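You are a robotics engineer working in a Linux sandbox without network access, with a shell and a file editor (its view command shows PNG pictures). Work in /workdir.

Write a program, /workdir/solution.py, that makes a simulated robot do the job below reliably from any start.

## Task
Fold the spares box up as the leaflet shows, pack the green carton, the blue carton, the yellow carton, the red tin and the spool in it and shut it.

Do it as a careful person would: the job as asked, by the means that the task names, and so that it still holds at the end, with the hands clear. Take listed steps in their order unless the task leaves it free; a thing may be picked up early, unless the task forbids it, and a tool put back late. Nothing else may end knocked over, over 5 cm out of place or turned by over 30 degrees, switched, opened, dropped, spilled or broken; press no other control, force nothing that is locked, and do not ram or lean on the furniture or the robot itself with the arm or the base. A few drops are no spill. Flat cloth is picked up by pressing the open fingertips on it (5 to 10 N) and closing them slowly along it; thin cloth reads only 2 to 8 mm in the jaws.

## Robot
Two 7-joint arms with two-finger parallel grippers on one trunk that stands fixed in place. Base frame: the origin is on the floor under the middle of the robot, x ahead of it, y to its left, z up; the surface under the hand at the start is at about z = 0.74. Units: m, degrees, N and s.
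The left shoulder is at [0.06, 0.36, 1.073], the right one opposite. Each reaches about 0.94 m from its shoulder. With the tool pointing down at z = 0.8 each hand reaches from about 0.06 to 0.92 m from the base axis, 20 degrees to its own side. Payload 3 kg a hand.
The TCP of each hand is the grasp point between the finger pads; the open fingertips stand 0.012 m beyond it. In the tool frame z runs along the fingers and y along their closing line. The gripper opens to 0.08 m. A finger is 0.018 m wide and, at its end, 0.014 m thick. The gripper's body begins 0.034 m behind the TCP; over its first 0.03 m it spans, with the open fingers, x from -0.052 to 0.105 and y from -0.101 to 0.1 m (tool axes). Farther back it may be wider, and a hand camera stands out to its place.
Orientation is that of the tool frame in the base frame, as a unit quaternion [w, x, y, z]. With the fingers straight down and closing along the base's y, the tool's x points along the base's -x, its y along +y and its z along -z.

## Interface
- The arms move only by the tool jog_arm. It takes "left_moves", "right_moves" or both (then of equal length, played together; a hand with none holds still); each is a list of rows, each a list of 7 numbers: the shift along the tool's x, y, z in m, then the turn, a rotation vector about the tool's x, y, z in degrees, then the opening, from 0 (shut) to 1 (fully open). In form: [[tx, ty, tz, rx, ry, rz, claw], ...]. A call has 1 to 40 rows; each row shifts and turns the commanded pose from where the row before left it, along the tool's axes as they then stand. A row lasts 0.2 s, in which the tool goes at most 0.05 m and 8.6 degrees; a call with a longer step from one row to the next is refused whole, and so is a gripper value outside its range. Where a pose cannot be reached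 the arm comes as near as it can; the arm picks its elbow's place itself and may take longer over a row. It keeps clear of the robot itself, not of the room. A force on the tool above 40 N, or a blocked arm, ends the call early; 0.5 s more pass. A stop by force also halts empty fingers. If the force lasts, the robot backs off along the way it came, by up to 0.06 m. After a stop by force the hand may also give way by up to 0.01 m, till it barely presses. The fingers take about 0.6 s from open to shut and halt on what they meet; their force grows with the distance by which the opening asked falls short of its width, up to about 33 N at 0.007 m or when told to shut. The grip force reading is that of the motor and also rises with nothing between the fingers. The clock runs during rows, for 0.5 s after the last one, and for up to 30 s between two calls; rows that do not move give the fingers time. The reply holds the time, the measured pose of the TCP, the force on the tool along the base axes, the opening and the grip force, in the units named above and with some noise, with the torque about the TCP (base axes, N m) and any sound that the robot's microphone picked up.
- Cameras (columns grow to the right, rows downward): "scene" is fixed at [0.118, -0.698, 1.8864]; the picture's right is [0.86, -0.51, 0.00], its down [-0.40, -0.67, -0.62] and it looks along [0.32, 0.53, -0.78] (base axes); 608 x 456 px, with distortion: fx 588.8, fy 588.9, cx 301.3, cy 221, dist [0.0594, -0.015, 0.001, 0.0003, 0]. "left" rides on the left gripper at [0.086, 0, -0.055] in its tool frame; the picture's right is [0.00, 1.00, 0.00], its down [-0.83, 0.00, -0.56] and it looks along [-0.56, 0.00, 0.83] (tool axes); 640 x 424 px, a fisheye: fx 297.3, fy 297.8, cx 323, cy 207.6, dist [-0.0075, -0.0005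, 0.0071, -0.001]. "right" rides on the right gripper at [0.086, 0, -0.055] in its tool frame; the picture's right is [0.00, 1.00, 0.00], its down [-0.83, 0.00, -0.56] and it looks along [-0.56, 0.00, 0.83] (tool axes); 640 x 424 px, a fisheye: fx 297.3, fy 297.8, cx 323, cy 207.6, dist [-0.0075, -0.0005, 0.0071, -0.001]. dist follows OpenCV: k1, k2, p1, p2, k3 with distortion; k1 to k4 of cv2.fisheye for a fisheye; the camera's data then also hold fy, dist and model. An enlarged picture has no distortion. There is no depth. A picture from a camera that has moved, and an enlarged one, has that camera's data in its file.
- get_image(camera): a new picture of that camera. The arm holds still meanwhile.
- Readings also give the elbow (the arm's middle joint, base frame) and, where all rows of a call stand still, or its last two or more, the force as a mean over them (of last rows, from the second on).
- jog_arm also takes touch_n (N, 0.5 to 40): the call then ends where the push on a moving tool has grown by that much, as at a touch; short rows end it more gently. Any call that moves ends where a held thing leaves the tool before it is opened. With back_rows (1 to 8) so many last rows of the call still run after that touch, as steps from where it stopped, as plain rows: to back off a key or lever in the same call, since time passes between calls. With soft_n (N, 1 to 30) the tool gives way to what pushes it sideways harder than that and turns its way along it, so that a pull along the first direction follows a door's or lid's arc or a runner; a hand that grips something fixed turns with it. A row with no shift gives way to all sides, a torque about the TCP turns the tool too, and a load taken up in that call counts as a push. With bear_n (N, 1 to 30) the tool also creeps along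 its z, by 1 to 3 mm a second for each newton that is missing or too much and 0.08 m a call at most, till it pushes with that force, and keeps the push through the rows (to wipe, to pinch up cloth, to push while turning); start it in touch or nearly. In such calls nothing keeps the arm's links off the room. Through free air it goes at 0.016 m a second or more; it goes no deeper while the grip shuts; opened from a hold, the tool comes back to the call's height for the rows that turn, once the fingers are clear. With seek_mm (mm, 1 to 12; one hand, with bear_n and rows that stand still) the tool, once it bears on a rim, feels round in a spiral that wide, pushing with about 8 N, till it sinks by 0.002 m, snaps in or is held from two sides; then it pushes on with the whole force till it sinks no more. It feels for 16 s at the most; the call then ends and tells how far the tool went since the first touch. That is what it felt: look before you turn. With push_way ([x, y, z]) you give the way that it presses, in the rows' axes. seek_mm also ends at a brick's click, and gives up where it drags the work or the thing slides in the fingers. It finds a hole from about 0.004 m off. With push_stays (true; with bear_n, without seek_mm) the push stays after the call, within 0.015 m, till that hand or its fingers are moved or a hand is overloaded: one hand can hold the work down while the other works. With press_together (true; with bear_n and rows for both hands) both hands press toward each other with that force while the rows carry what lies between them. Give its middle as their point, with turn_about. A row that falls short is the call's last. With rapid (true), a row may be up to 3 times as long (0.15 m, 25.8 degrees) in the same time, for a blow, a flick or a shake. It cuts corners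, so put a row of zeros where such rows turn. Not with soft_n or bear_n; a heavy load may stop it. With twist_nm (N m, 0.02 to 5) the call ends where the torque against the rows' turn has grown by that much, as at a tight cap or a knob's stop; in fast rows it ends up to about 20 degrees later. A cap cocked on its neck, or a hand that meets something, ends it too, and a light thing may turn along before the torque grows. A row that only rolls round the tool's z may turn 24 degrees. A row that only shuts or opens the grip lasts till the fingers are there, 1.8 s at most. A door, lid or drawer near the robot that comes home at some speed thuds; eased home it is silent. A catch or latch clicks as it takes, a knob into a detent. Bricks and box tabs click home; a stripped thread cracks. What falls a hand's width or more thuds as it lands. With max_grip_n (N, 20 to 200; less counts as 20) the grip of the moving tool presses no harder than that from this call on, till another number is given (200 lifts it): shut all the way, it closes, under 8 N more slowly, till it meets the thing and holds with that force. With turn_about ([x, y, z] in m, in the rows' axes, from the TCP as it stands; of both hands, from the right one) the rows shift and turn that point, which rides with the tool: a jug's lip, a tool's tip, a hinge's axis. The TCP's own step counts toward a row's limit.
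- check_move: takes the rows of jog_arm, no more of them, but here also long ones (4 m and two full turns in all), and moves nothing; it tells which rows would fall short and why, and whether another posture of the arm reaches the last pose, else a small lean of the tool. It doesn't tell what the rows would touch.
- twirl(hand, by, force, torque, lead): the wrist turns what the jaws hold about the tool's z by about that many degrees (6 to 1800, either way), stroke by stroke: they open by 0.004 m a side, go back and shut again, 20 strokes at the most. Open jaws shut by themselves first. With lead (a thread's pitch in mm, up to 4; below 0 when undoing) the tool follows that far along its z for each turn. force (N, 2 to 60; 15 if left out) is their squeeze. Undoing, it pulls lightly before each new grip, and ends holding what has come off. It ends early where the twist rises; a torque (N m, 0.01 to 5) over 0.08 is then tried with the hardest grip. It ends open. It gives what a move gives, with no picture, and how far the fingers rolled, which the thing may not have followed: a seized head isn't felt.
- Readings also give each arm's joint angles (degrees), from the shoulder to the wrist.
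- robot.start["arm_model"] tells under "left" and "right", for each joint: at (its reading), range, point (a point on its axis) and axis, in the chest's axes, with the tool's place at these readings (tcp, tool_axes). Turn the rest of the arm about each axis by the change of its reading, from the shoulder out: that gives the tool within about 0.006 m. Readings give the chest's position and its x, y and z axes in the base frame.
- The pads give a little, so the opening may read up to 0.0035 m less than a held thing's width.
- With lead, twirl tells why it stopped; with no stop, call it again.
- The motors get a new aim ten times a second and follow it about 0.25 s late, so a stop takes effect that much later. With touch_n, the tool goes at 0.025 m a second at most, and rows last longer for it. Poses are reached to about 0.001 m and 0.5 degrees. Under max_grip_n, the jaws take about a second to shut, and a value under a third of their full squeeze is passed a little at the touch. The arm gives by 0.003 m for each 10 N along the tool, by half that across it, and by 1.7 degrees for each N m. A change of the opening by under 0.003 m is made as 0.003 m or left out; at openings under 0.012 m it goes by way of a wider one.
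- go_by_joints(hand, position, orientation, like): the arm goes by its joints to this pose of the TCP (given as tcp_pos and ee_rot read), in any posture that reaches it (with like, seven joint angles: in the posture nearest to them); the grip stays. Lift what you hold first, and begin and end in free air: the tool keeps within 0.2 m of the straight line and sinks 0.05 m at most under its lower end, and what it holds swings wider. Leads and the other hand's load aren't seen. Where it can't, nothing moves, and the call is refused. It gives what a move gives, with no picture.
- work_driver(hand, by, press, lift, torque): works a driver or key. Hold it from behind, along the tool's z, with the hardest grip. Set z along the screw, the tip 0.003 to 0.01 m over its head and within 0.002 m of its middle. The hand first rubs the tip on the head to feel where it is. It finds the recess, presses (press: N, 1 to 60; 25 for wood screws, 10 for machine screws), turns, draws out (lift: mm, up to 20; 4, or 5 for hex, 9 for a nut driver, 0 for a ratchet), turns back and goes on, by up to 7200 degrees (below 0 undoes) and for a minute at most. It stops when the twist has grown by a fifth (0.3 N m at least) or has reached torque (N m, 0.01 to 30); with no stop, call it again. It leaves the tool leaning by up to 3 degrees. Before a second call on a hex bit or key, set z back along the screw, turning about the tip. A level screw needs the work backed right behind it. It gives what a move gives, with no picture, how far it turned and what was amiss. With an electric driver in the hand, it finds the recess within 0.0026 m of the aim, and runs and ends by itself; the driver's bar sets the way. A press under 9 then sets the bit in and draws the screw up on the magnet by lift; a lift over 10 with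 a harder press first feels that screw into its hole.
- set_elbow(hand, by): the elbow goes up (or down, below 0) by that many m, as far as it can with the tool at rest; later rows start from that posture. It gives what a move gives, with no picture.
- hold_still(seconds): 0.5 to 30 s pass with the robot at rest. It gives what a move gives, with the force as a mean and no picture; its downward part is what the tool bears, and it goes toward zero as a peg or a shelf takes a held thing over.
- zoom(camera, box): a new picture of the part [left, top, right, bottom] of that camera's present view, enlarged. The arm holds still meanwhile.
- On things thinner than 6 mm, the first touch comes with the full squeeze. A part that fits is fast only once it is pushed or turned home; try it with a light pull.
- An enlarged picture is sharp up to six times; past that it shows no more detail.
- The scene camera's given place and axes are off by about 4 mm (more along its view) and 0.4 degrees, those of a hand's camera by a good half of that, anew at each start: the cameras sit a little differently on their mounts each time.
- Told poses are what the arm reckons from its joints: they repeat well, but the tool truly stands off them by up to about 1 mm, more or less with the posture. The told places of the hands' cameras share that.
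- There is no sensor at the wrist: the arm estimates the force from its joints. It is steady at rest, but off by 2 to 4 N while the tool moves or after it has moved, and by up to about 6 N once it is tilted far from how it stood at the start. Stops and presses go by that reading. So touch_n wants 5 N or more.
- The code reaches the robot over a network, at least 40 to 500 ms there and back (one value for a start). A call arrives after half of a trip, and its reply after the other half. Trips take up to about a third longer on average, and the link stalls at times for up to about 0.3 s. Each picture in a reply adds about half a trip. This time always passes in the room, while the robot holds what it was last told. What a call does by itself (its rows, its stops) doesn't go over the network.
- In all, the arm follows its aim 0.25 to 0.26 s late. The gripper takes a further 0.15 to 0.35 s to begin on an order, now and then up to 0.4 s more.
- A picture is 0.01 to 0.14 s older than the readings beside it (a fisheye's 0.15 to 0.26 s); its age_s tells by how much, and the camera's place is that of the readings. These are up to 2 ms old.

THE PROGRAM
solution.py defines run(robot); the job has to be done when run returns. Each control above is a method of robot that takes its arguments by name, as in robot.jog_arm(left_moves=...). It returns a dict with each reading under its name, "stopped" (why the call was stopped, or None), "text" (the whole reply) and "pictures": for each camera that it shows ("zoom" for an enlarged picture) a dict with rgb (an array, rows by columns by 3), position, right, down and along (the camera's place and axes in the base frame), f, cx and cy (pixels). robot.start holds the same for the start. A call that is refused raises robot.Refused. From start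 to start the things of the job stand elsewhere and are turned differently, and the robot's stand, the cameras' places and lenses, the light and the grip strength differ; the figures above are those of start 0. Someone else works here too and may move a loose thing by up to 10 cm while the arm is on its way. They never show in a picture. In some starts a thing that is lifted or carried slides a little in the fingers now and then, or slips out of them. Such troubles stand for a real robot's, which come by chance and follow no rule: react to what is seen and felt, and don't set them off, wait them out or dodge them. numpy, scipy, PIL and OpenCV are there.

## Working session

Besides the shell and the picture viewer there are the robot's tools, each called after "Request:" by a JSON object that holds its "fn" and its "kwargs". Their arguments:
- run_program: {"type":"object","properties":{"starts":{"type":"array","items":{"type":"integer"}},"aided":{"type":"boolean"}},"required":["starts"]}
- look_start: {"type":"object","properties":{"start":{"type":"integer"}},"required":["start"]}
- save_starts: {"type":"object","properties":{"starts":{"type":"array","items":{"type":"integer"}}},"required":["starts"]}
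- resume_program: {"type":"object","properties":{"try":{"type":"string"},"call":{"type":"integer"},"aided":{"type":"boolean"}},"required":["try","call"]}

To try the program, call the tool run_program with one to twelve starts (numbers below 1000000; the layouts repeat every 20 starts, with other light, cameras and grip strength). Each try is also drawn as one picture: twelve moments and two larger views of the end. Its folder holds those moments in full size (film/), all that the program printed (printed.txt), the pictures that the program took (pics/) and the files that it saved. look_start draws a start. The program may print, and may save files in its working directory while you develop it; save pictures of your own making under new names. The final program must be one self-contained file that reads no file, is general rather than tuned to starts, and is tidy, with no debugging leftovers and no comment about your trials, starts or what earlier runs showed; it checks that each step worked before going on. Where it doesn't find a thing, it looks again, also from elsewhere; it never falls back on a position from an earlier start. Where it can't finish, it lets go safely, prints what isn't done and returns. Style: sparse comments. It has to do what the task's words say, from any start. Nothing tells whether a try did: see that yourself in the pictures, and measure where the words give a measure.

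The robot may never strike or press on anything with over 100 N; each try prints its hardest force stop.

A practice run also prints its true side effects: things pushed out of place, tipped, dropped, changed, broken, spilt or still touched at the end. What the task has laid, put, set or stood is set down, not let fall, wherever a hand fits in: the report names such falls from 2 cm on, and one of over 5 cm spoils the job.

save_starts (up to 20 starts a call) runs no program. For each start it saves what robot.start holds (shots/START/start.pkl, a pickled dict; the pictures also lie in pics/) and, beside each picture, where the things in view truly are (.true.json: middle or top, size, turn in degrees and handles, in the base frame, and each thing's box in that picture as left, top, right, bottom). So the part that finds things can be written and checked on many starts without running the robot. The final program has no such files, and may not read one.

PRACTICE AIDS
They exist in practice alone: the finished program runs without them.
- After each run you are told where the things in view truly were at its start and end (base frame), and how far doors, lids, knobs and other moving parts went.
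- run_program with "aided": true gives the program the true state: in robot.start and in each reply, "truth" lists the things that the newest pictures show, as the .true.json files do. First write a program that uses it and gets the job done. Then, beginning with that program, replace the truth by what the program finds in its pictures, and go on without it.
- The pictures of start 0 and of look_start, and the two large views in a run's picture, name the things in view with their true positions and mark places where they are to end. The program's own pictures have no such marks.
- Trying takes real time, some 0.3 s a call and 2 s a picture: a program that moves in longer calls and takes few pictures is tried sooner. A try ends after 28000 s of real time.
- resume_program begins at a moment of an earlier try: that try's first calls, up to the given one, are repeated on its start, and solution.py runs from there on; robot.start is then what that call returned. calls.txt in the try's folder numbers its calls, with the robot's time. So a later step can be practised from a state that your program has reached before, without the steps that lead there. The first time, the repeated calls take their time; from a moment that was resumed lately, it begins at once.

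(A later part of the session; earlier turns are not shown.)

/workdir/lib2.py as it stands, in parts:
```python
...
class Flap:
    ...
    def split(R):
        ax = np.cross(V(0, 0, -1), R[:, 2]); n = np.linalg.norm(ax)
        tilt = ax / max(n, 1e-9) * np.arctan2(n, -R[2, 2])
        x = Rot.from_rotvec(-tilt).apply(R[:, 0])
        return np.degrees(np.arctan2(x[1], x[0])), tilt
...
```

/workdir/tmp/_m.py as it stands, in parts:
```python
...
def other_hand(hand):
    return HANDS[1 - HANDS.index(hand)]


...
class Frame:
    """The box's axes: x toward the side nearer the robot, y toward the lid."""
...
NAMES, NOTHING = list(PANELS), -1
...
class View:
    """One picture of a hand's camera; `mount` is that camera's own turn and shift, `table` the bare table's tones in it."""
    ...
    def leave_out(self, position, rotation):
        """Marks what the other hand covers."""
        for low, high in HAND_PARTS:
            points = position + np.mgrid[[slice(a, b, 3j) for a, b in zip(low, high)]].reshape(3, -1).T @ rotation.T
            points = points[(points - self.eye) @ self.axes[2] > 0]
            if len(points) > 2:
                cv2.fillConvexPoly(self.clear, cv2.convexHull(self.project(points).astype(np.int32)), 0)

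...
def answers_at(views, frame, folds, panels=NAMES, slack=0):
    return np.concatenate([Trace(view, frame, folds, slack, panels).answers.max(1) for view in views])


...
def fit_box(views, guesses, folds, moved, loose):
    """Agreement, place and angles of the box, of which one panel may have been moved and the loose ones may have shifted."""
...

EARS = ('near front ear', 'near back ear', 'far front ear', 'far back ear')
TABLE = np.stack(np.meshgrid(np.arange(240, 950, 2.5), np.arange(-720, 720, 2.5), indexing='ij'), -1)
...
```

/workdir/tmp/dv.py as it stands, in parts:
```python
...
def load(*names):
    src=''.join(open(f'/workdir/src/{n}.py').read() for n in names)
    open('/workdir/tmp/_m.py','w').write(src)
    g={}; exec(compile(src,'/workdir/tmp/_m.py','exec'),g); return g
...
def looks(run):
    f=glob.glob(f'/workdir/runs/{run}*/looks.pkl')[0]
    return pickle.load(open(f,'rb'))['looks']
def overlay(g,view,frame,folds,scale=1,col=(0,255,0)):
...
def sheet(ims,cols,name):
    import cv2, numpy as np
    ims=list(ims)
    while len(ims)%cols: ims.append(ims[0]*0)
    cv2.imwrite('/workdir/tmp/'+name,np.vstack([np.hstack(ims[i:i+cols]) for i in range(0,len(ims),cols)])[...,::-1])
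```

```bash
cd /workdir && cat src/k_packer.py src/z_dev.py
```

```text
OVER_WALLS = 78.


def hand_room(poses, points, length=9, depth=12):
    """For the parts of an upright hand with its load: how far each point lies beside them, and how far under them."""
    offset, half = points - poses[:, None, :3], poses[:, 5:] / 2
    x, y = (dot(offset[..., :2], unit(poses[:, 3:4] + turn)) for turn in (0, 90))
    parts = ((0, length, half + 14, -depth), (0, 9, half + 25, 12), (0, 20, 103, 34), (30, 82, 30, 44), (0, 55, 55, 100))
    return (np.array([np.maximum(abs(x - middle) - along, abs(y) - across) for middle, along, across, _ in parts]),
            np.array([bottom - offset[..., 2] for *_, bottom in parts]))


def raised(poses, points, margin, *load):
    """The poses, lifted as far as they must be to pass over the points."""
    beside, under = hand_room(poses, points, *load)
    return poses + np.outer(np.maximum(margin - under, 0).max((0, 2), where=beside < margin, initial=0), (0, 0, 1, 0, 0, 0))


class Packer(Folder):
    """The hand work on the things."""

    def porter(self, thing):
        return HANDS[int(thing.home[1] < self.box.origin[1])]

    def slot(self, thing):
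        """Cartons and round things make two rows, with the long carton between them."""
        row = self.box.mirror * (-1 if thing.round else 1)
        return vec(thing.across, 2.5 + row * (2 if thing.long else 52.5 - thing.upright[1] / 2), 0)

    def is_packed(self, thing):
        """Until the long carton is in, the others have to leave its lane free."""
        x, y, _ = self.box.local(vec(*thing.place[:2], 0)) - self.slot(thing)
        if thing.astray or thing.size[2] > 38:
            return False
        if thing.long or self.is_packed(self.things[-1]):
            return np.hypot(x, y) < 14
        return abs(x) < 4 and abs(y) < 6 and (thing.round or abs(wrap(thing.place[2] - self.box.place[2], 180)) < 8)

    def obstacles(self, thing):
        points = np.vstack([self.box.world(box_edges(self.folds)), *(other.outline() for other in self.others(thing))])
        return points[points[:, 2] > 8]

    def lid_top(self):
        return box_edges(self.folds)[:, 2].max()

    def awkward(self, hand, poses):
        """How far each upright pose is from being in easy reach and clear of tall things."""
        hull = placed(HAND_HULL, poses[:, [0, 1, 3]], 1)
        room = self.room.read(self.room.tall, hull[..., :2]) + 0.3 * (poses[:, 2:3] - hull[..., 2])
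        margins = room.min(1) - 12, slack(hand, poses[:, :3], vec(0, 0, -1)) - 8, 135 - abs(wrist_turn(hand, poses))
        return np.maximum(np.negative(margins), 0).sum(0)

    def grasp(self, thing):
        """The grasp that leaves the hand most room, and the thing's width in it; after misses, others get their turn."""
        hand, (a, b, height) = self.porter(thing), thing.size
        turns, spares, lifts = (axis.ravel() for axis in np.meshgrid(range(0, 360, 15 if a == b else 90), (26, 10), (0, 7)))
        widths = np.where(turns % 180, a, b)
        poses = np.array([(*thing.place[:2], max(23, height - 25) + lift, thing.place[2] + turn, 0, min(OPEN, gap))
                          for turn, gap, lift in zip(turns, widths + spares, lifts)])
        room = np.minimum(np.maximum(*hand_room(poses, self.obstacles(thing))).min((0, 2)), (poses[:, 5] - widths) / 2)
        easy = vec(*self.box.origin, self.box.heading(90 if hand == self.hand(LID) else -90))
        cost = self.awkward(hand, poses) + 0.02 * abs(wrist_turn(hand, poses) - wrist_turn(hand, easy))
        cost += lifts / 2 - np.minimum(2 * room, room / 4 + 1.5) + 6 * (widths != (b if a > 60 else a))
        best = np.argmin(cost + np.random.default_rng(thing.misses).uniform(0, min(3 * thing.misses, 15), len(cost)))
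        return poses[best], widths[best]

    def hover(self, thing, height, aside=0):
        """A pose from which the camera looks straight down on the thing, or from beside its glare."""
        hand, easy = self.porter(thing), self.grasp(thing)[0]
        poses = np.array([(*thing.place[:2] - (69 - aside) * unit(h), height, h, 0, OPEN) for h in range(0, 360, 15)])
        poses = raised(poses, self.obstacles(thing), 30)
        cost = self.awkward(hand, poses - 55 * np.pad(unit(poses[:, 3]), ((0, 0), (0, 4)))) + self.awkward(hand, poses)
        cost += 0.1 * (poses[:, 2] + abs(wrist_turn(hand, poses) - wrist_turn(hand, easy)))
        return poses[np.argmin(cost)] + (0, 0, 0, 0, -15, 0)

    def route(self, thing, start, goal, *load):
        """Poses that keep as low as they can, straight or along a side of the box."""
        hand, points = self.porter(thing), self.obstacles(thing)
        ys = [np.clip(self.box.local(pose[:3])[1], -110, 290) for pose in (start, goal)]
        detours = [[self.box.pose((x, y, 0), heading) for y in ys] for x in (-210, -160, -125, 160) for heading in range(0, 360, 90)]
        routes = []
        for stops in [[]] + detours:
            stops = np.array([unwound(hand, start, stop) for stop in (start, *stops, goal)])
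            stops[:, 2], stops[:, 4:] = min(start[2], goal[2]), (0, goal[5])
            poses = np.vstack([np.linspace(a, b, int(np.linalg.norm((b - a) * (1, 1, 0, 3, 0, 0)) / 20) + 1, endpoint=False)
                               for a, b in zip(stops, stops[1:])] + [stops[-1]])
            poses = raised(poses, points, 11, *load)
            poses[:, 2] = ndimage.maximum_filter1d(poses[:, 2], 3)
            risk = 30 * self.awkward(hand, poses) + 12 * np.maximum(80 - self.room.support(poses), 0)
            routes.append((np.sum(risk + poses[:, 2] ** 2 / 90 + 30), poses))
        return min(routes, key=lambda route: route[0])[1]

    def find(self, thing):
        """Looks down on a thing; where it is gone, looks round from higher up."""
        arms, hand, aside = self.arms, self.porter(thing), 0
        for attempt in range(7):
            arms.park(other_hand(hand))
            arms.fly({hand: self.hover(thing, 110, aside)}, self.lid_top() + 35, wait=2)
            was = thing.place
            if self.spot_near(thing, [self.snap(hand)], 130):
                if np.linalg.norm(thing.place[:2] - was[:2]) < (12 if thing.tumbled else 40):
                    return
                continue
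            thing.tumbled |= attempt > 1
            if attempt or not self.spot_near(thing, self.views_from({hand: self.hover(thing, 260)}), 240):
                self.search_table(self.overview(540, 260, 340, 10) + self.overview(), [thing])
            aside = 45 * (not aside and np.linalg.norm(thing.place[:2] - was[:2]) < 25)
        raise Trouble(f'the {thing.name} was not found')

    def holds(self, hand):
        return self.arms.gap(hand) > 15 > self.arms.pose[hand][5]

    def draw_clear(self, thing):
        """Draws a thing by its top out of a corner where no finger fits beside it, while the box is held down."""
        arms, place = self.arms, self.box.local(vec(*thing.place[:2], 0)) + (0, 0, thing.size[2] + CARD)
        role = FRONT if place[0] > 0 else LID
        hand, way = self.hand(role), -20 * np.sign(place) * (1, 1, 0)

        def at(height):
            return self.box.pose(place + (0, 0, height), 180 * role, 20, 0, 9)

        thing.misses += 1
        for each in HANDS:
            arms.park(each)
        self.hold(1 - role, (-96 * cos(180 * role), -10, 42), 180 - 180 * role, 20, 16, 0, at(110))
        arms.go(hand, at(25))
        arms.go(hand, at(-6), touch_n=5)
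        arms.go(hand, arms.pose[hand] + (*(self.box.axes @ way)[:2], -0.5, 0, 0, 0), step=3, wait=2)
        self.let_go(role)
        self.let_go(1 - role)

    def pick(self, thing):
        """Grips the thing; tells its width and whether it sits in the fingers as it has to go into the box."""
        arms, hand = self.arms, self.porter(thing)
        pose, width = self.grasp(thing)
        above = pose + (0, 0, 50, 0, 0, 0)
        thing.misses += 1
        if min(np.linalg.norm(place[:2] - SHOULDER[hand][:2]) for place in (pose, thing.home)) < 348:
            arms.rearrange(hand, ELBOW_UP)
        arms.go(hand, *self.route(thing, arms.pose[hand], above), above)
        met = arms.go(hand, pose, touch_n=8)
        if met and not thing.astray:
            raise Trouble(f'the fingers met something beside the {thing.name}')
        arms.go(hand, arms.shifted(hand, 2 * met))
        arms.grip(hand, 0, wait=3)
        fits = abs(arms.gap(hand) + 1.5 - width) < 5
        if not (fits or thing.astray and self.holds(hand)):
            arms.grip(hand, pose[5])
            raise Trouble(f'the {thing.name} was missed')
        return arms.gap(hand) + 1.5, fits and not met and thing.size[2] < 38 and width == thing.size[thing.long]

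    def carry(self, thing, goal, width, depth):
        arms, hand = self.arms, self.porter(thing)
        start = arms.shifted(hand, max(0, depth + 24 - arms.pose[hand][2]))
        poses = self.route(thing, start, vec(*goal[:5], width), np.hypot(*thing.size[:2]) / 2, depth) * (1, 1, 1, 1, 1, 0)
        arms.go(hand, vec(*start[:2], poses[0, 2], *start[3:]), step=15)
        arms.go(hand, *poses, vec(*goal[:2], max(goal[2], poses[-1, 2]), *goal[3:]), step=25)

    def set_down(self, thing, poses, width, highest=np.inf):
        """Lowers the load at the first of the poses where it gets all the way down, and lets go of it."""
        arms, hand = self.arms, self.porter(thing)
        for pose in poses:
            arms.go(hand, vec(*pose[:2], *arms.pose[hand][2:]), pose, touch_n=6)
            if arms.position(hand)[2] < highest:
                break
            arms.go(hand, arms.shifted(hand, 8))
        else:
            raise Trouble(f'the {thing.name} met something on its way down')
        arms.grip(hand, min(OPEN, width + (4 if highest < np.inf else 16)))
        arms.go(hand, arms.shifted(hand, 50), step=15)
        thing.astray, thing.misses = False, 0

    def put_back(self, thing, width, depth):
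        """Takes the load to where it first lay; a thing that stands on end is tipped over there."""
        arms, hand, tall = self.arms, self.porter(thing), thing.size[2] > 38
        towards = bearing(thing.home[:2] - SHOULDER[hand][:2])
        heading = towards + (60 if hand == 'left' else -60) if tall else thing.home[2]
        self.carry(thing, vec(*thing.home[:2], depth + 30, heading, 0, 0), width, depth)
        arms.go(hand, arms.pose[hand] + (0, 0, 0, 0, -45 * tall, 0))
        self.set_down(thing, [vec(*thing.home[:2], 20.5, *arms.pose[hand][3:])], width)

    def stow(self, thing):
        arms, hand = self.arms, self.porter(thing)
        heading = 90 if hand == self.hand(LID) else -90
        if not (thing.tumbled or self.is_inside(thing, 60)):
            thing.home = self.grasp(thing)[0][[0, 1, 3]]
        width, ready = self.pick(thing)
        depth = min(arms.pose[hand][2], max(23, thing.size[2] - 25) + 8) - 3
        try:
            if not ready or thing.astray and self.is_inside(thing):
                return self.put_back(thing, width, depth)
            try:
                self.carry(thing, self.box.pose(self.slot(thing) + (0, 0, OVER_WALLS - 12), heading, 0, 0), width, depth)
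                self.move_box(self.confirm(hand))
                self.set_down(thing, [self.box.pose(self.slot(thing) + (x, 0, 8.5), heading, 0, 0) for x in (0, -2.5, 2.5)], width, 37)
            except Trouble:
                arms.go(hand, arms.pose[hand], wait=3)
                if self.holds(hand):
                    self.put_back(thing, width, depth)
                raise
        except Slip:
            thing.tumbled = thing.astray = True
            raise
        finally:
            thing.place = vec(*arms.position(hand)[:2], arms.pose[hand][3] + 90 * (not thing.long))


import pickle, sys, os, copy
TRUE = {'front': 'front wall', 'top': 'wall top', 'inner': 'inner wall', 'back': 'back wall', 'lid': 'lid', 'flap': 'lid flap'}
def true_name(n, m):
    if n in TRUE: return 'spares box ' + TRUE[n]
    side, part = n.split(' ', 1)
    return 'spares box ' + ('right ' if (side == 'near') == (m > 0) else 'left ') + ('lid wing' if part == 'wing' else part)
def abbr(n): return ''.join(w[0] for w in n.split()) if ' ' in n else n[:3]

def joints(r): return [[round(a) for a in v] for k, v in r.items() if 'joint angles' in k]

class Spy:
    def __init__(self, robot):
        self.robot, self.start, self.calls, self.T, self.job = robot, robot.start, RESUME[1] if RESUME else 0, {}, None
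        self.Refused = robot.Refused
        self.log = open('trace.txt', 'w'); self.texts = open('texts.txt', 'w'); self.last = {}; self.eat(robot.start)
    def eat(self, r):
        self.T.update({t['name']: t for t in r.get('truth', [])}); self.r = r
    def truth(self):
        b = self.T['spares box']; m = self.job.box.mirror
        return Frame((b['centre'][0] * 1000, b['centre'][1] * 1000, b['yaw']), m), {n: self.T.get(true_name(n, m), {}).get('now', self.job.folds[n]) for n in NAMES[1:]}
    def __getattr__(self, name):
        def call(**kw):
            r = getattr(self.robot, name)(**kw); self.calls += 1; self.eat(r)
            f, who = sys._getframe(1), []
            while f and len(who) < 2:
                if f.f_code.co_name not in ('jog', 'follow', 'go', 'snap', 'cross', 'fly', '<listcomp>', 'views_from', 'grip', '<lambda>'): who.append(f'{f.f_code.co_name}:{f.f_lineno}')
                f = f.f_back
            s = f"{self.calls} t{r.get('t', 0):.0f} {name[:3]} {'<'.join(who)}"; box = self.job and self.job.box
            if box and name == 'jog_arm':
                for h in HANDS:
                    if h + '_moves' in kw:
                        p = np.array(r[h + '_tcp_pos']) * 1000 + BASE; F = np.array(r.get(h + '_mean force', r[h + '_contact_force']))
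                        s += f" {h[0]}{np.round(box.local(p), 1).tolist()} e{np.round((p - self.job.arms.aim[h][0]) @ box.axes, 1).tolist()} F{np.round(F @ box.axes).astype(int).tolist()} g{r[h + '_finger_gap'] * 1000:.0f}"
                if self.T:
                    tb, tf = self.truth()
                    s += ' |' + ''.join(f' {abbr(n)}={a:.0f}' for n, a in tf.items() if abs(a - self.last.get(n, 0)) > 1.5)
                    self.last.update({n: a for n, a in tf.items() if abs(a - self.last.get(n, 0)) > 1.5})
                    d = box.local(tb.origin); s += f" box[{d[0]:.0f},{d[1]:.0f},{wrap(tb.place[2] - box.place[2]):.0f}]" + (f" tilt{self.T['spares box']['tilt']}" if self.T['spares box']['tilt'] else '')
            if r.get('stopped'): s += ' STOP ' + str(r['stopped'])[:150]
            for l in r['text'].split('\n'):
                if 'reach' in l or 'sound' in l.lower() or 'click' in l or 'thud' in l: s += ' // ' + l[:200]
            if 'reach' in s or name == 'go_by_joints': s += ' Q' + str(joints(r))
            elif name != 'get_image' and any(q[5] < 15 or q[3] < 35 or abs(q[6] + 45) > 158 or max(abs(q[0]), abs(q[2])) > 155 for q in joints(r)): s += ' EDGE' + str(joints(r))
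            print(s.replace(', ', ','), file=self.log, flush=True)
            print(self.calls, name, {k: v for k, v in kw.items() if 'moves' not in k}, r['text'], file=self.texts, flush=True)
            return r
        return call

class Dev(Job):
    looks = []
    def note(self, *a): print('   #', *a, file=self.robot.log, flush=True)
    def snap(self, hand):
        v = Job.snap(self, hand); self.shots.append(v); return v
    def record(self, tag, was):
        a = self.arms; tb, tf = self.robot.truth() if self.robot.T and self.box else (None, None)
        self.looks.append(dict(tag=tag, call=self.robot.calls, pics=[(v.hand, v.picture) for v in self.shots[-2:]], mounts=copy.deepcopy(self.mounts),
                               hands={h: (a.position(h), a.rotation(h), a.gap(h)) for h in HANDS}, table=self.table,
                               place=tb and tb.place, folds=tf, mirror=self.box and self.box.mirror, was=was, got=(self.box.place, dict(self.folds)),
                               things=[copy.deepcopy(t.__dict__) for t in self.things], T={k: v for k, v in self.robot.T.items() if 'now' not in v}))
        return tb, tf
    def look(self, stance, moved=None):
        was = self.box.place, dict(self.folds); self.shots = []
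        try: Job.look(self, stance, moved)
        finally:
            if self.shots:
                tb, tf = self.record(('look', stance, moved), was)
                msg = f'look {len(self.shots)} fit {agreement(self.shots[-2:], self.box, self.folds):.2f} ' + ' '.join(f'{abbr(n)}={a:.0f}' for n, a in self.folds.items() if abs(a - was[1][n]) > 3)
                if tb:
                    e = self.box.place - tb.place; e[2] = wrap(e[2]); bad = [f'{abbr(n)}={self.folds[n]:.0f}/{tf[n]:.0f}' for n in tf if abs(tf[n] - self.folds[n]) > 14]
                    msg += f' err {e.round(1)} {bad}'
                    if bad or abs(e).max() > 3.5: print(self.robot.calls, msg)
                self.note(msg)
        self.mark()
    def confirm(self, hand, *a):
        was = self.box.place, dict(self.folds); self.shots = []
        try:
            box = Job.confirm(self, hand, *a); self.note(f'confirm {agreement(self.shots, box, self.folds, *a[1:]):.2f}', box.local(self.box.origin).round(1)); return box
        finally: self.record(('confirm', *a), was)
    def find(self, thing):
        was = copy.deepcopy(thing.__dict__); self.shots = []
        try: Job.find(self, thing)
        finally:
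            self.record(('find', thing.name), was); t = self.robot.T.get(thing.name); p = thing.place
            msg = f"find {thing.name} {len(self.shots)} score {getattr(thing, 'score', 0):.2f} {thing.size} local {self.box.local(vec(*p[:2], 0)).round()}"
            if t: msg += f" err {(p[:2] - np.array(t['centre'][:2]) * 1000).round(1)} {wrap(p[2] - t['yaw'], 180):.0f} z{t['centre'][2] * 1000 - 740:.0f} tilt{t['tilt']}"
            self.note(msg)
            if thing.astray and self.folds['back'] > 10: print(self.robot.calls, msg)
    def route(self, thing, start, goal, *load):
        r = Job.route(self, thing, start, goal, *load)
        if load: self.note('route', ' '.join(f'{x:.0f},{y:.0f},{z:.0f},{wrap(h - self.box.place[2]):.0f}' for (x, y, z), h in zip(self.box.local(r[::4, :3]), r[::4, 3])))
        return r
    drops = None
    def drop_test(self, seed, count=2):
        self.rng = np.random.default_rng(seed); self.drops = {t.name: count for t in self.things}; self.fill()
    def carry(self, thing, goal, width, depth):
        if not self.drops or not self.drops[thing.name] or abs(goal[2] - OVER_WALLS) > 0.01: return Job.carry(self, thing, goal, width, depth)
        self.drops[thing.name] -= 1
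        arms, hand, rng = self.arms, self.porter(thing), self.rng
        start = arms.shifted(hand, max(0, depth + 24 - arms.pose[hand][2]))
        poses = self.route(thing, start, vec(*goal[:5], width), np.hypot(*thing.size[:2]) / 2, depth) * (1, 1, 1, 1, 1, 0)
        arms.go(hand, vec(*start[:2], poses[0, 2], *start[3:]), step=15)
        n = rng.choice(len(poses), p=(poses[:, 2] > 55) / np.sum(poses[:, 2] > 55)); lean = -rng.choice([0, 20, 50, 70])
        arms.go(hand, *poses[:n + 1], step=25)
        arms.go(hand, poses[n] + (0, 0, 12 - lean / 2, 0, 0, 0))
        with suppress(Trouble): arms.go(hand, arms.pose[hand] + (0, 0, 0, 0, lean, 0))
        arms.grip(hand, OPEN); arms.go(hand, arms.pose[hand] * (1, 1, 1, 1, 0, 1))
        print('DROP', thing.name, self.box.local(poses[n, :3]).round(), lean)
        raise Slip('dropped')
    def mark(self):
        self.states[self.robot.calls] = copy.deepcopy({k: v for k, v in self.__dict__.items() if k not in ('robot', 'arms', 'states', 'room', 'box', 'shots', 'views', 'things')} | {'things_': [t.__dict__ for t in self.things], 'place': self.box.place, 'mirror': self.box.mirror, 'arms_': (self.arms.aim, self.arms.pose, self.arms.clicks)})
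    def step(self, what, stance, panel, done, act, tries=4):
        count = [0]
        def act2():
            count[0] += 1; self.note(what)
            if count[0] > 1: print(self.robot.calls, 'again:', what, {abbr(n): round(self.folds[n]) for n in family(panel)})
            act()
        Job.step(self, what, stance, panel, done, act2, min(tries, TRIES))
    def slide(self, goal):
        self.note('slide', self.box.place.round(), goal.place.round()); Job.slide(self, goal)
    def withdraw(self):
        self.outs = getattr(self, 'outs', 0) + 1
        if max(t.misses for t in self.things) > TRIES + 2 or self.outs > 9 and not self.drops: raise KeyError('too many misses')
        print('  at call', self.robot.calls) if not self.drops else 0; Job.withdraw(self)

def run(robot):
    spy = Spy(robot); job = spy.job = Dev(spy); job.states = {}; job.shots = []
    try:
        if RESUME:
            S = pickle.load(open(f'/workdir/runs/{RESUME[0]}/looks.pkl', 'rb')); st = S['states'][RESUME[1]]
            job.room = Room.__new__(Room); job.room.__dict__.update(S['room'])
            job.box = Frame(st.pop('place'), st.pop('mirror')); job.arms.aim, job.arms.pose, job.arms.clicks = (*st.pop('arms_'), 0)[:3]; old = st.pop('things', None); new = st.pop('things_', None); job.__dict__.update(st)
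            job.last_look = None
            for i, t in enumerate(job.things):
                if new: t.__dict__.update(new[i])
                else: t.place = old[t.name][0]; t.home = S['states'][min(S['states'])]['things'][t.name][0]
        else:
            job.survey()
        main(job); print('DONE', spy.calls)
    except Trouble as t:
        print('GAVE UP', t)
    except Exception as e:
        import traceback; print('CRASH', repr(e), [(f.name, f.lineno) for f in traceback.extract_tb(e.__traceback__)][-4:])
    finally:
        pickle.dump(dict(looks=job.looks, states=job.states, room=job.room and job.room.__dict__), open('looks.pkl', 'wb'))
```

```bash
cd /workdir && cat tmp/dv.py tmp/tk2.py tmp/ed.py tmp/tr.sh; ls runs | tail -8; cat runs/095_start80/printed.txt; tmp/tr.sh 095_start80 440 500 200
```

```text
import sys, pickle, glob, os, time
sys.path.insert(0,'/workdir')
def load(*names):
    src=''.join(open(f'/workdir/src/{n}.py').read() for n in names)
    open('/workdir/tmp/_m.py','w').write(src)
    g={}; exec(compile(src,'/workdir/tmp/_m.py','exec'),g); return g
def surveys():
    for f in sorted(glob.glob('/workdir/runs/0[45][09]_start*/data.pkl')):
        D=[d for d in pickle.load(open(f,'rb')) if d['tag']!='z1']
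        T={t['name']:t for d in D for t in d['truth']}
        yield f.split('/')[-2][9:], D, T
def looks(run):
    f=glob.glob(f'/workdir/runs/{run}*/looks.pkl')[0]
    return pickle.load(open(f,'rb'))['looks']
def overlay(g,view,frame,folds,scale=1,col=(0,255,0)):
    import cv2, numpy as np
    im=cv2.resize(view.picture['rgb'],None,fx=scale,fy=scale,interpolation=cv2.INTER_CUBIC)
    if frame is None: return im
    fr=g['panel_frames'](folds); eye=frame.local(view.eye)
    for (R,t),(*_,o) in zip(fr.values(),g['PANELS'].values()):
        for a,b in zip(o,np.roll(o,-1,0)):
            n=max(2,int(np.linalg.norm(b-a)/6)); p=g['lifted'](np.linspace(a,b,n),1.5)@R.T+t
            px=view.project(frame.world(p))[~g['hidden'](p,eye,fr)]
            for q in (px+0.5)*scale-0.5: cv2.circle(im,tuple(int(v) for v in np.round(q)),0 if scale<2 else 1,col,-1)
    return im
def sheet(ims,cols,name):
    import cv2, numpy as np
    ims=list(ims)
    while len(ims)%cols: ims.append(ims[0]*0)
    cv2.imwrite('/workdir/tmp/'+name,np.vstack([np.hstack(ims[i:i+cols]) for i in range(0,len(ims),cols)])[...,::-1])
from dv import *
import numpy as np, cv2
G=load('a_base','b_model','c_view','d_fit'); globals().update(G)
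ims=[]
for run in ('081_start47','091_start61','093_start60'):
    for L in looks(run):
        if L['tag'][:2]==('confirm',14):
            h,p=L['pics'][-1]; o=other_hand(h); v=View(h,p,L['mounts'][h],L['table'][h],L['hands'][h][2]); v.leave_out(*L['hands'][o][:2])
            T=Frame(L['place'],L['mirror']); box=Frame(L['was'][0],L['mirror']); F=L['was'][1]; out=[]
            for panels in (('front',),('front','near side','far side')):
                b=refine([v],search_place([v],box,F,panels),F,(),panels)[0]; out.append('%.2f'%agreement([v],b,F,panels)+str(np.r_[T.local(b.origin)[:2],wrap(b.place[2]-T.place[2])].round(1)))
            print(run,T.local(box.origin).round(1),*out); ims.append(overlay(G,v,T,F,2)[250:750,200:1100])
sheet(ims[1:3],2,'x.png')
def sub(p, *pairs):
    s=open('/workdir/src/'+p).read()
    for a,b in pairs:
        assert s.count(a)==1, (p,a,s.count(a))
        s=s.replace(a,b)
    open('/workdir/src/'+p,'w').write(s)
#!/bin/bash
# tr.sh run from to
awk -v a=$2 -v b=$3 '{if ($1!="#") n=$1} n>=a && n<=b' /workdir/runs/$1*/trace.txt | grep -v ' get ' | sed 's/ jog / /; s/<[a-z_0-9]*:[0-9]*//; s/ t[0-9]* / /; s/; the commanded pose.*//; s/(the readings.*//; s/the force on the tool //' | cut -c1-${4:-210}
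093_start60
093_start62
093_start64
094_start1
095_start80
095_start82
095_start84
095_start96
466 look 2 fit 0.52  err [-0.3 -0.3 -0.3] ['fla=1/55']
466 again: fold the flap {'fla': 1}
pack: stopped in row 24 (right hand): the held thing left the tool; the commanded pose is now the measured one
  at call 612
633 find red tin 1 score 0.77 (44, 44, 22) local [-151.  122.    0.] err [ 0.2 -0.1] 57 z11 tilt0
DONE 771
440 confirm:987 r[0.9,291.0,151.7] e[0.9,-0.3,0.8] F[0,0,1] g80 | box[0,-1,0]
   # confirm 0.51 [-0.2 -0.7  0. ]
442 raise_flap:1272 r[1.0,291.9,58.2] e[1.0,-0.1,0.2] F[-1,1,0] g80 | box[0,-1,0]
443 feel_table:1017 r[2.1,292.1,18.3] e[2.1,0.1,0.8] F[-1,1,0] g80 | box[0,-1,0]
444 feel_table:1018 r[2.3,291.8,12.7] e[2.3,-0.2,4.7] F[-2,0,1] g80 | box[0,-1,0] STOP stopped in row 10 (right hand): changed by as much as was asked
445 press:253 l[-0.8,153.6,17.4] e[0.0,0.0,0.0] F[5,-1,26] g80 | box[0,-1,0]
446 preload:1027 r[-0.8,286.8,14.6] e[-0.8,-0.2,-0.6] F[-2,0,1] g80 | box[0,-1,0]
447 preload:1028 r[-0.4,285.3,13.9] e[-0.4,0.3,-0.4] F[-1,0,0] g80 | box[0,-1,0]
448 preload:1031 r[-0.4,284.4,13.1] e[-0.4,-0.1,-1.0] F[-1,1,0] g80 | box[-0,0,0]
449 preload:1033 r[-1.1,283.0,13.2] e[-1.1,4.0,-0.9] F[0,13,3] g80 | box[-1,-1,0]
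450 turn_up:1045 r[-1.5,275.9,31.9] e[-1.5,4.8,-0.2] F[-1,17,6] g80 | fla=32 box[-1,-3,0]
451 turn_up:1046 r[-1.3,289.8,16.5] e[-1.3,-0.2,-0.5] F[-2,0,0] g80 | fla=10 box[-1,-3,0]
452 preload:1027 r[-1.6,286.1,14.4] e[-1.6,-0.9,-1.1] F[-3,1,1] g80 | box[-1,-3,0]
453 preload:1028 r[-1.2,284.5,14.5] e[-1.2,-0.5,-0.1] F[-1,1,2] g80 | box[-1,-3,0]
454 preload:1031 r[-1.2,283.7,13.7] e[-1.2,-0.8,-0.2] F[-2,1,1] g80 | box[-1,-3,0]
455 preload:1033 r[-1.1,281.2,13.4] e[-1.1,2.2,-0.5] F[-1,8,1] g80 | box[-1,-3,0]
456 turn_up:1060 r[-2.0,243.1,32.3] e[-2.0,0.8,-0.0] F[-3,6,2] g80 | fla=111 box[-1,-3,0]
457 turn_up:1061 r[-0.9,269.5,30.0] e[-0.9,-0.5,-0.8] F[-1,-1,0] g80 | fla=55 box[-1,-3,0]
458 turn_up:1062 r[-1.1,293.0,75.4] e[-1.1,-0.0,-0.6] F[-2,0,0] g80 | box[-1,-3,0]
459 release:261 l[-0.8,154.4,26.3] e[0.0,0.8,-11.1] F[-2,1,0] g80 | box[-1,-1,0]
460 let_go:1107 l[0.2,153.5,81.5] e[0.9,-0.9,0.2] F[-2,2,-1] g80 | box[-1,-1,0]
461 watch:924 l[20.8,33.7,212.3] e[-0.0,-1.3,0.3] F[-1,2,0] g80 r[-22.9,308.3,211.0] e[-1.7,-0.4,-1.0] F[-1,0,0] g80 | box[-1,-1,0]
462 watch:924 l[0.2,-5.7,213.1] e[0.2,-0.7,1.1] F[-2,0,-2] g80 r[-0.3,245.0,211.1] e[-0.3,-0.0,-0.9] F[-3,0,0] g80 | box[-1,-1,0]
463 set spread:222
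464 watch:924 l[0.0,-4.4,212.2] e[0.0,0.6,0.2] F[0,0,0] g80 r[-0.5,244.7,211.1] e[-0.5,-0.3,-0.9] F[-1,1,0] g80 | box[-1,-1,0]
   # look 2 fit 0.52  err [-0.3 -0.3 -0.3] ['fla=1/55']
   # fold the flap
467 hold:1095 l[22.0,35.1,212.1] e[0.3,0.3,0.1] F[-2,0,-1] g80 r[-22.9,307.9,211.7] e[-1.5,-0.3,-0.3] F[-1,0,0] g80 | box[-0,-0,0]
468 set spread:222
469 hold:1095 l[-0.1,153.1,212.5] e[-0.1,0.0,0.5] F[-1,-1,0] g80 r[-0.6,291.6,211.1] e[-0.6,0.3,-0.9] F[-2,0,0] g80 | box[-0,-0,0]
470 set spread:222
471 hold:1095 l[1.0,153.4,92.6] e[1.0,0.3,-0.1] F[-1,2,0] g80 r[-0.6,292.0,149.7] e[-0.6,0.7,-1.2] F[-2,0,1] g80 | box[-0,-0,0]
472 hold:1096 l[-0.0,152.8,21.4] e[-0.0,-0.3,-0.3] F[-2,1,2] g80 | box[-0,-0,0]
473 hold:1098 l[-0.2,152.6,17.6] e[-0.2,-0.5,0.9] F[-1,1,3] g80 | box[-0,-0,0]
474 press:253 l[-0.2,152.6,17.2] e[-0.2,-0.5,0.5] F[5,-1,22] g80 | box[-0,-0,0]
475 confirm:987 r[-0.3,291.9,150.2] e[-0.3,0.6,-0.7] F[-3,1,0] g80 | box[-0,-0,0]
   # confirm 0.39 [-0.5 -3.6  0. ]
477 raise_flap:1272 r[-0.9,292.4,56.7] e[-0.9,0.4,-1.3] F[-1,0,2] g80 | box[-0,-0,0]
478 feel_table:1017 r[-0.3,293.0,16.7] e[-0.3,1.0,-0.8] F[0,0,0] g80 | box[-0,-0,0]
479 feel_table:1018 r[-0.2,292.3,12.4] e[-0.2,0.3,4.4] F[-1,0,1] g80 | box[-0,-0,0] STOP stopped in row 8 (right hand): changed by as much as was asked
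480 press:253 l[-0.3,152.6,17.2] e[0.0,0.0,0.1] F[6,0,26] g80 | box[-0,-0,0]
481 preload:1027 r[-0.2,286.9,14.6] e[-0.2,-0.1,-0.3] F[-2,1,0] g80 | box[-0,-0,0]
482 preload:1028 r[-0.6,285.6,14.1] e[-0.6,0.6,0.1] F[-2,2,0] g80 | box[-0,-0,0]
483 preload:1031 r[-0.5,284.3,13.3] e[-0.5,-0.2,-0.1] F[-2,2,0] g80 | box[-0,-0,0]
484 preload:1033 r[-0.3,279.2,13.5] e[-0.3,0.2,0.1] F[-2,0,1] g80 | box[-0,-0,0]
485 preload:1033 r[-0.1,276.3,13.5] e[-0.1,0.3,0.1] F[-1,0,1] g80 | box[-0,-0,0]
486 preload:1033 r[-0.7,273.4,12.9] e[-0.7,0.4,-0.5] F[-2,-1,0] g80 | box[-0,-0,0]
487 preload:1033 r[-0.4,270.1,13.7] e[-0.4,0.1,0.3] F[-2,2,1] g80 | fla=58 box[-0,-0,0]
488 turn_up:1045 r[-0.6,262.4,31.7] e[-0.6,0.3,0.3] F[-2,1,-1] g80 | fla=70 box[-0,-0,0]
489 turn_up:1046 r[-0.8,290.3,16.6] e[-0.8,0.3,0.3] F[-2,1,1] g80 | fla=55 box[-0,-0,0]
490 preload:1027 r[-0.8,286.9,14.1] e[-0.8,-0.1,-0.7] F[-3,1,0] g80 | box[-0,-0,0]
491 preload:1028 r[-0.9,285.3,13.8] e[-0.9,0.3,-0.1] F[-1,1,0] g80 | box[-0,-0,0]
492 preload:1031 r[-0.5,284.3,13.3] e[-0.5,-0.2,-0.3] F[-1,0,0] g80 | box[-0,-0,0]
493 preload:1033 r[-0.6,279.0,13.0] e[-0.6,-0.0,-0.6] F[-2,0,0] g80 | box[-0,-0,0]
494 preload:1033 r[-0.3,276.2,13.5] e[-0.3,0.2,-0.1] F[0,1,0] g80 | box[-0,-0,0]
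495 preload:1033 r[-0.4,273.0,13.4] e[-0.4,-0.0,-0.2] F[-2,1,1] g80 | box[-0,-0,0]
496 preload:1033 r[-0.3,270.3,13.4] e[-0.3,0.3,-0.2] F[-1,3,2] g80 | fla=57 box[-0,-0,0]
497 turn_up:1060 r[-0.9,243.3,32.5] e[-0.9,1.1,0.5] F[-3,3,1] g80 | fla=116 box[-0,-0,0]
498 turn_up:1061 r[-0.6,267.1,30.6] e[-0.6,0.2,0.1] F[-1,1,1] g80 | fla=62 box[-0,-0,0]
499 turn_up:1062 r[-0.8,293.3,75.3] e[-0.8,0.3,-0.4] F[-2,0,1] g80 | fla=58 box[-1,-1,0]
500 release:261 l[-0.3,154.1,26.7] e[0.0,1.5,-10.5] F[-3,1,-1] g80 | box[-0,-0,0]
```

```bash
cd /workdir/tmp && export OPENBLAS_NUM_THREADS=1 && cat > tf1.py <<'EOF'
from dv import *
import numpy as np, cv2
G=load('a_base','b_model','c_view','d_fit'); globals().update(G)
def views_of(L):
    vs=[]
    for h,p in L['pics']:
        o=other_hand(h); v=View(h,p,L['mounts'][h],L['table'][h],L['hands'][h][2]); v.leave_out(*L['hands'][o][:2]); vs.append(v)
    return vs
if __name__=='__main__':
  ims=[]
  for run in ('095_start80','095_start82','095_start84','095_start96','093_start60','093_start62','093_start64'):
    for L in looks(run):
        if L['tag'][0]=='look' and L['tag'][2]=='flap':
            vs=views_of(L); T=Frame(L['place'],L['mirror']); F=dict(L['was'][1])
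            sc=[(a,np.sum(answers_at(vs,T,{**F,'flap':a},['flap'],3)-0.3),np.sum(answers_at(vs,T,{**F,'flap':a},NAMES,0)-0.2)) for a in (0,4,8,20,40,48,52,56,60,64,80,100)]
            print(run,L['call'],round(L['folds']['flap']),round(L['got'][1]['flap']),' '.join(f'{a}:{s:.1f}/{t:.0f}' for a,s,t in sc))
            if run=='095_start80' and L['call']==466:
                ims=[overlay(G,v,None,None,2)[100:700,200:1100] for v in vs]+[overlay(G,v,T,L['folds'],2)[100:700,200:1100] for v in vs]
  sheet(ims,2,'x.png')
EOF
python3 tf1.py
```

```text
095_start80 466 55 1 0:20.9/300 4:8.1/288 8:-10.2/272 20:0.2/270 40:-3.7/279 48:17.5/304 52:16.4/303 56:13.5/278 60:10.5/288 64:3.0/290 80:-5.9/281 100:-17.1/277
095_start80 507 58 53 0:20.4/312 4:10.2/305 8:-8.0/286 20:1.3/285 40:-1.4/296 48:16.3/292 52:17.1/307 56:15.6/299 60:10.8/296 64:5.6/295 80:-4.2/296 100:-15.8/291
095_start82 505 55 50 0:19.6/158 4:9.3/147 8:-10.2/172 20:-4.9/167 40:7.0/176 48:16.9/214 52:15.6/193 56:-0.0/185 60:2.2/197 64:1.1/195 80:-10.0/176 100:-19.7/172
095_start84 498 55 54 0:8.8/201 4:5.6/202 8:-10.7/185 20:0.6/182 40:-3.2/196 48:13.6/197 52:15.6/208 56:14.6/204 60:12.3/201 64:3.6/199 80:-6.2/194 100:-20.9/184
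095_start96 514 57 51 0:18.6/174 4:9.3/169 8:-8.7/159 20:1.8/163 40:-3.1/171 48:12.4/150 52:13.3/167 56:12.3/165 60:8.5/164 64:4.9/153 80:-5.5/161 100:-16.5/155
093_start60 489 56 5 0:25.1/288 4:11.6/272 8:-5.9/252 20:2.7/257 40:-5.3/264 48:14.5/265 52:13.4/266 56:10.6/241 60:3.6/252 64:-3.0/254 80:-8.6/257 100:-20.0/253
093_start60 530 60 54 0:24.5/277 4:11.3/272 8:-7.1/251 20:3.4/257 40:-4.4/264 48:13.7/253 52:14.9/270 56:13.6/271 60:7.4/264 64:2.2/256 80:-6.2/260 100:-18.2/256
093_start62 520 53 49 0:17.1/150 4:10.7/144 8:-7.7/179 20:-2.7/176 40:12.9/184 48:21.4/223 52:17.7/202 56:5.3/208 60:7.6/208 64:4.4/206 80:-8.9/185 100:-17.1/181
```

View /workdir/tmp/x.png

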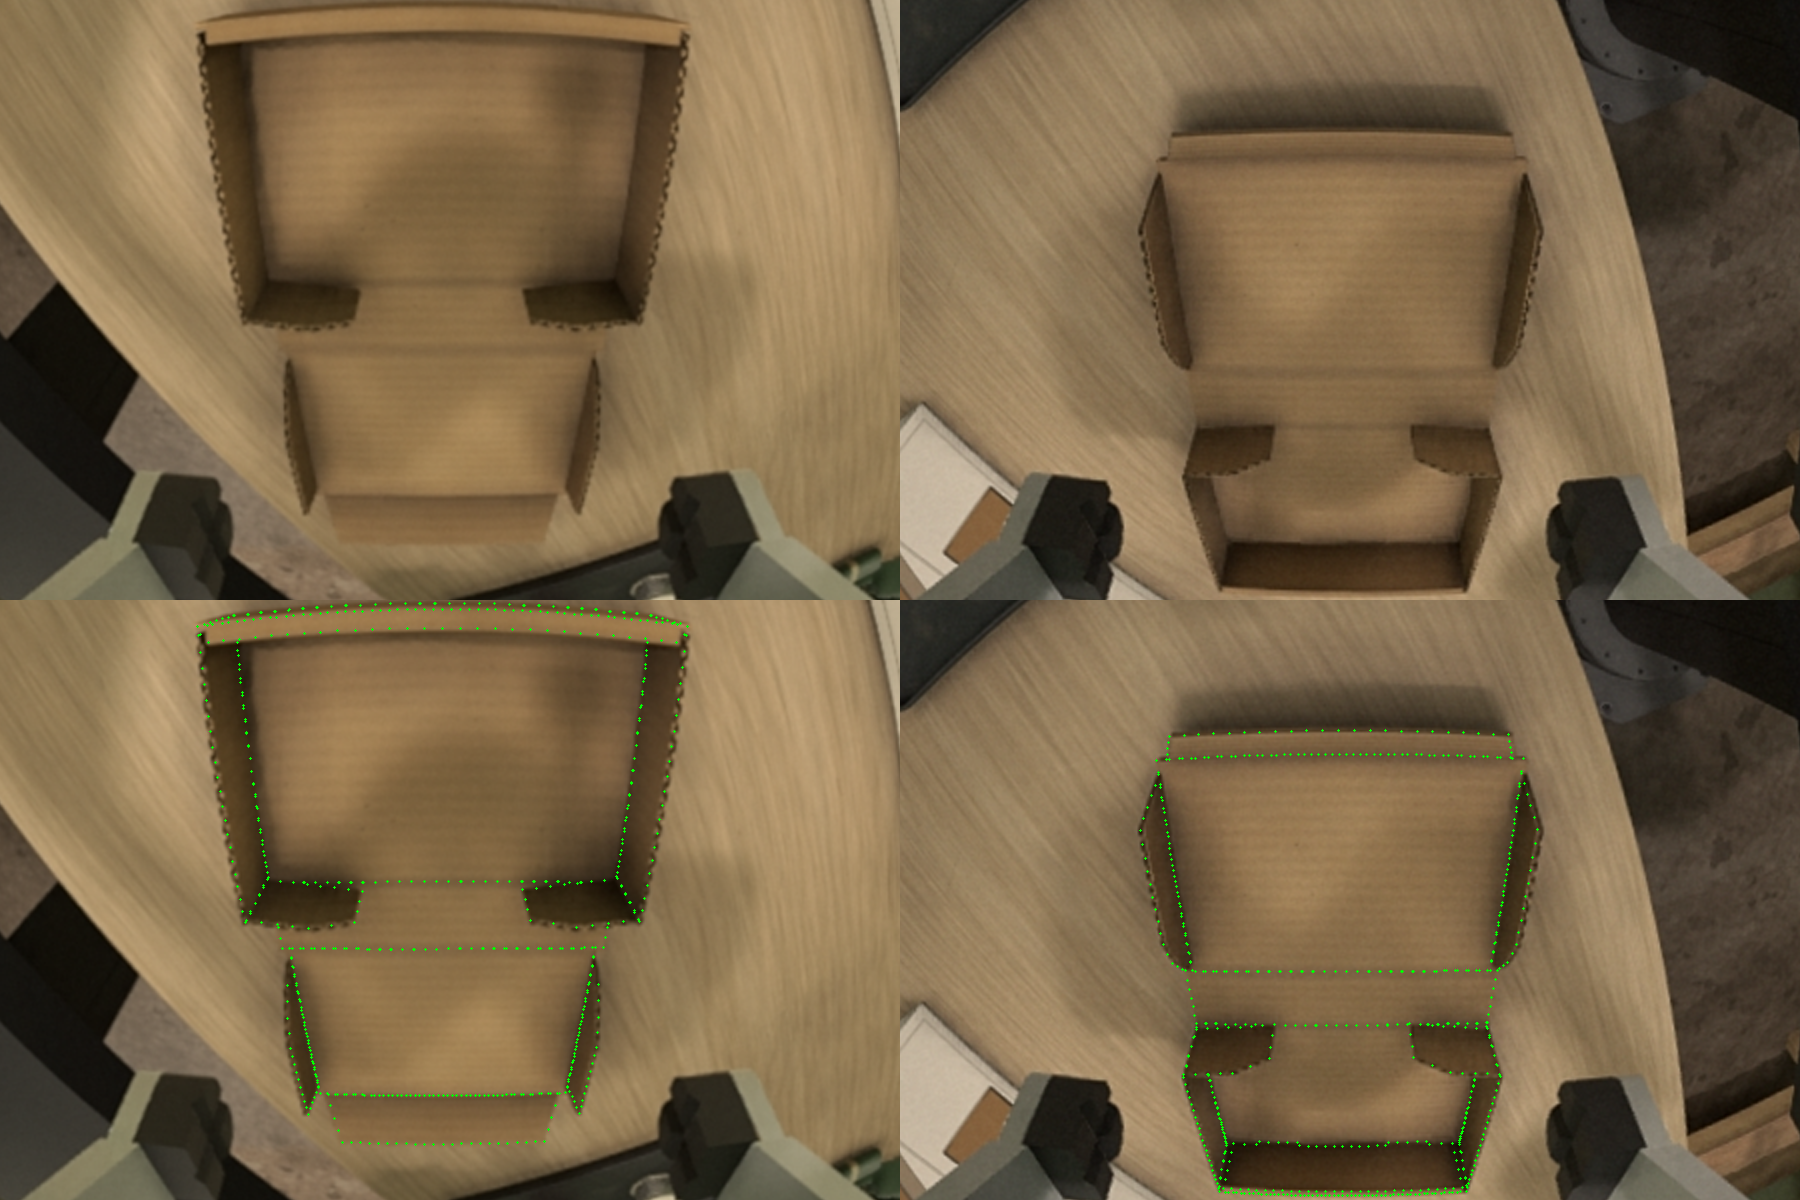

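```bash
cd /workdir/tmp && export OPENBLAS_NUM_THREADS=1 && cat > reg.py <<'EOF'
# regression of fit_box over recorded looks: reg.py [panel filter]
from dv import *
import numpy as np, sys, pickle, glob
from multiprocessing import Pool
G=load('a_base','b_model','c_view','d_fit'); globals().update(G)
def views_of(L):
    vs=[]
    for h,p in L['pics']:
        o=other_hand(h); v=View(h,p,L['mounts'][h],L['table'][h],L['hands'][h][2]); v.leave_out(*L['hands'][o][:2]); vs.append(v)
    return vs
WALLED = ('front', 'top', 'inner', 'near side', 'far side', 'near front ear', 'far front ear')
def one(f):
    out=[]
    try: Ls=pickle.load(open(f,'rb'))['looks']
    except Exception: return out
    for L in Ls:
        if L['tag'][0]!='look' or not L['tag'][2] or L['place'] is None or 'table' not in L or len(L['pics'])<2: continue
        m=L['tag'][2]
        if len(sys.argv)>1 and sys.argv[1] not in m: continue
        vs=views_of(L); F=dict(L['was'][1]); T=Frame(L['place'],L['mirror']); B=Frame(L['got'][0],L['mirror'])
        loose=[n for n in NAMES[1:] if not (F['front']==89.5 and n in WALLED)]
        fit,b,f2=fit_box(vs,[B],F,m,loose)
        key=(lambda d:d['back']+d['lid']) if m=='back' else (lambda d:d[m])
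        wrong={**F,m:0}
        out.append((f.split('/')[-2],L['call'],m,key(L['folds']),key(f2),fit,np.linalg.norm(b.origin-T.origin)))
    return out
if __name__=='__main__':
    fs=sorted(glob.glob('/workdir/runs/0[89]*/looks.pkl')+glob.glob('/workdir/runs/079*/looks.pkl')+glob.glob('/workdir/runs/1*/looks.pkl'))
    R=[r for o in Pool(2).map(one,fs,1) for r in o]
    print(len(R))
    for m in sorted({r[2].replace('near ','').replace('far ','') for r in R}):
        e=np.array([r[4]-r[3] for r in R if r[2].replace('near ','').replace('far ','')==m]); print(m,len(e),'median %.1f'%np.median(e),'p5/95',np.percentile(e,[5,95]).round())
    for r in R:
        if abs(r[3]-r[4])>12 or r[6]>3: print(*r[:3],*np.round(r[3:],2))
EOF
time python3 reg.py
```

```text
193
back 24 median 0.2 p5/95 [-43.   2.]
back ear 22 median -1.4 p5/95 [-3. -0.]
flap 14 median -4.4 p5/95 [-52.  -1.]
front 33 median 0.4 p5/95 [-1.  2.]
front ear 26 median -0.2 p5/95 [-1.  1.]
side 29 median -1.6 p5/95 [-3. -0.]
wing 45 median -3.4 p5/95 [-9. -0.]
079_start48 537 back 112.6 68.85 0.56 1.22
079_start48 556 back 113.2 70.0 0.57 1.04
079_start48 575 back 113.4 70.08 0.56 0.75
079_start48 594 back 113.5 70.79 0.54 1.78
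093_start60 489 flap 56.3 5.24 0.49 1.17
093_start60 864 back 133.0 98.59 0.48 0.99
093_start60 910 back 129.9 92.37 0.48 1.89
093_start60 955 back 132.2 98.73 0.44 1.11
095_start80 466 flap 54.7 1.47 0.52 0.4
095_start82 715 back 182.6 179.59 0.56 3.18
real	0m59.629s
user	1m51.916s
sys	0m1.393s
```

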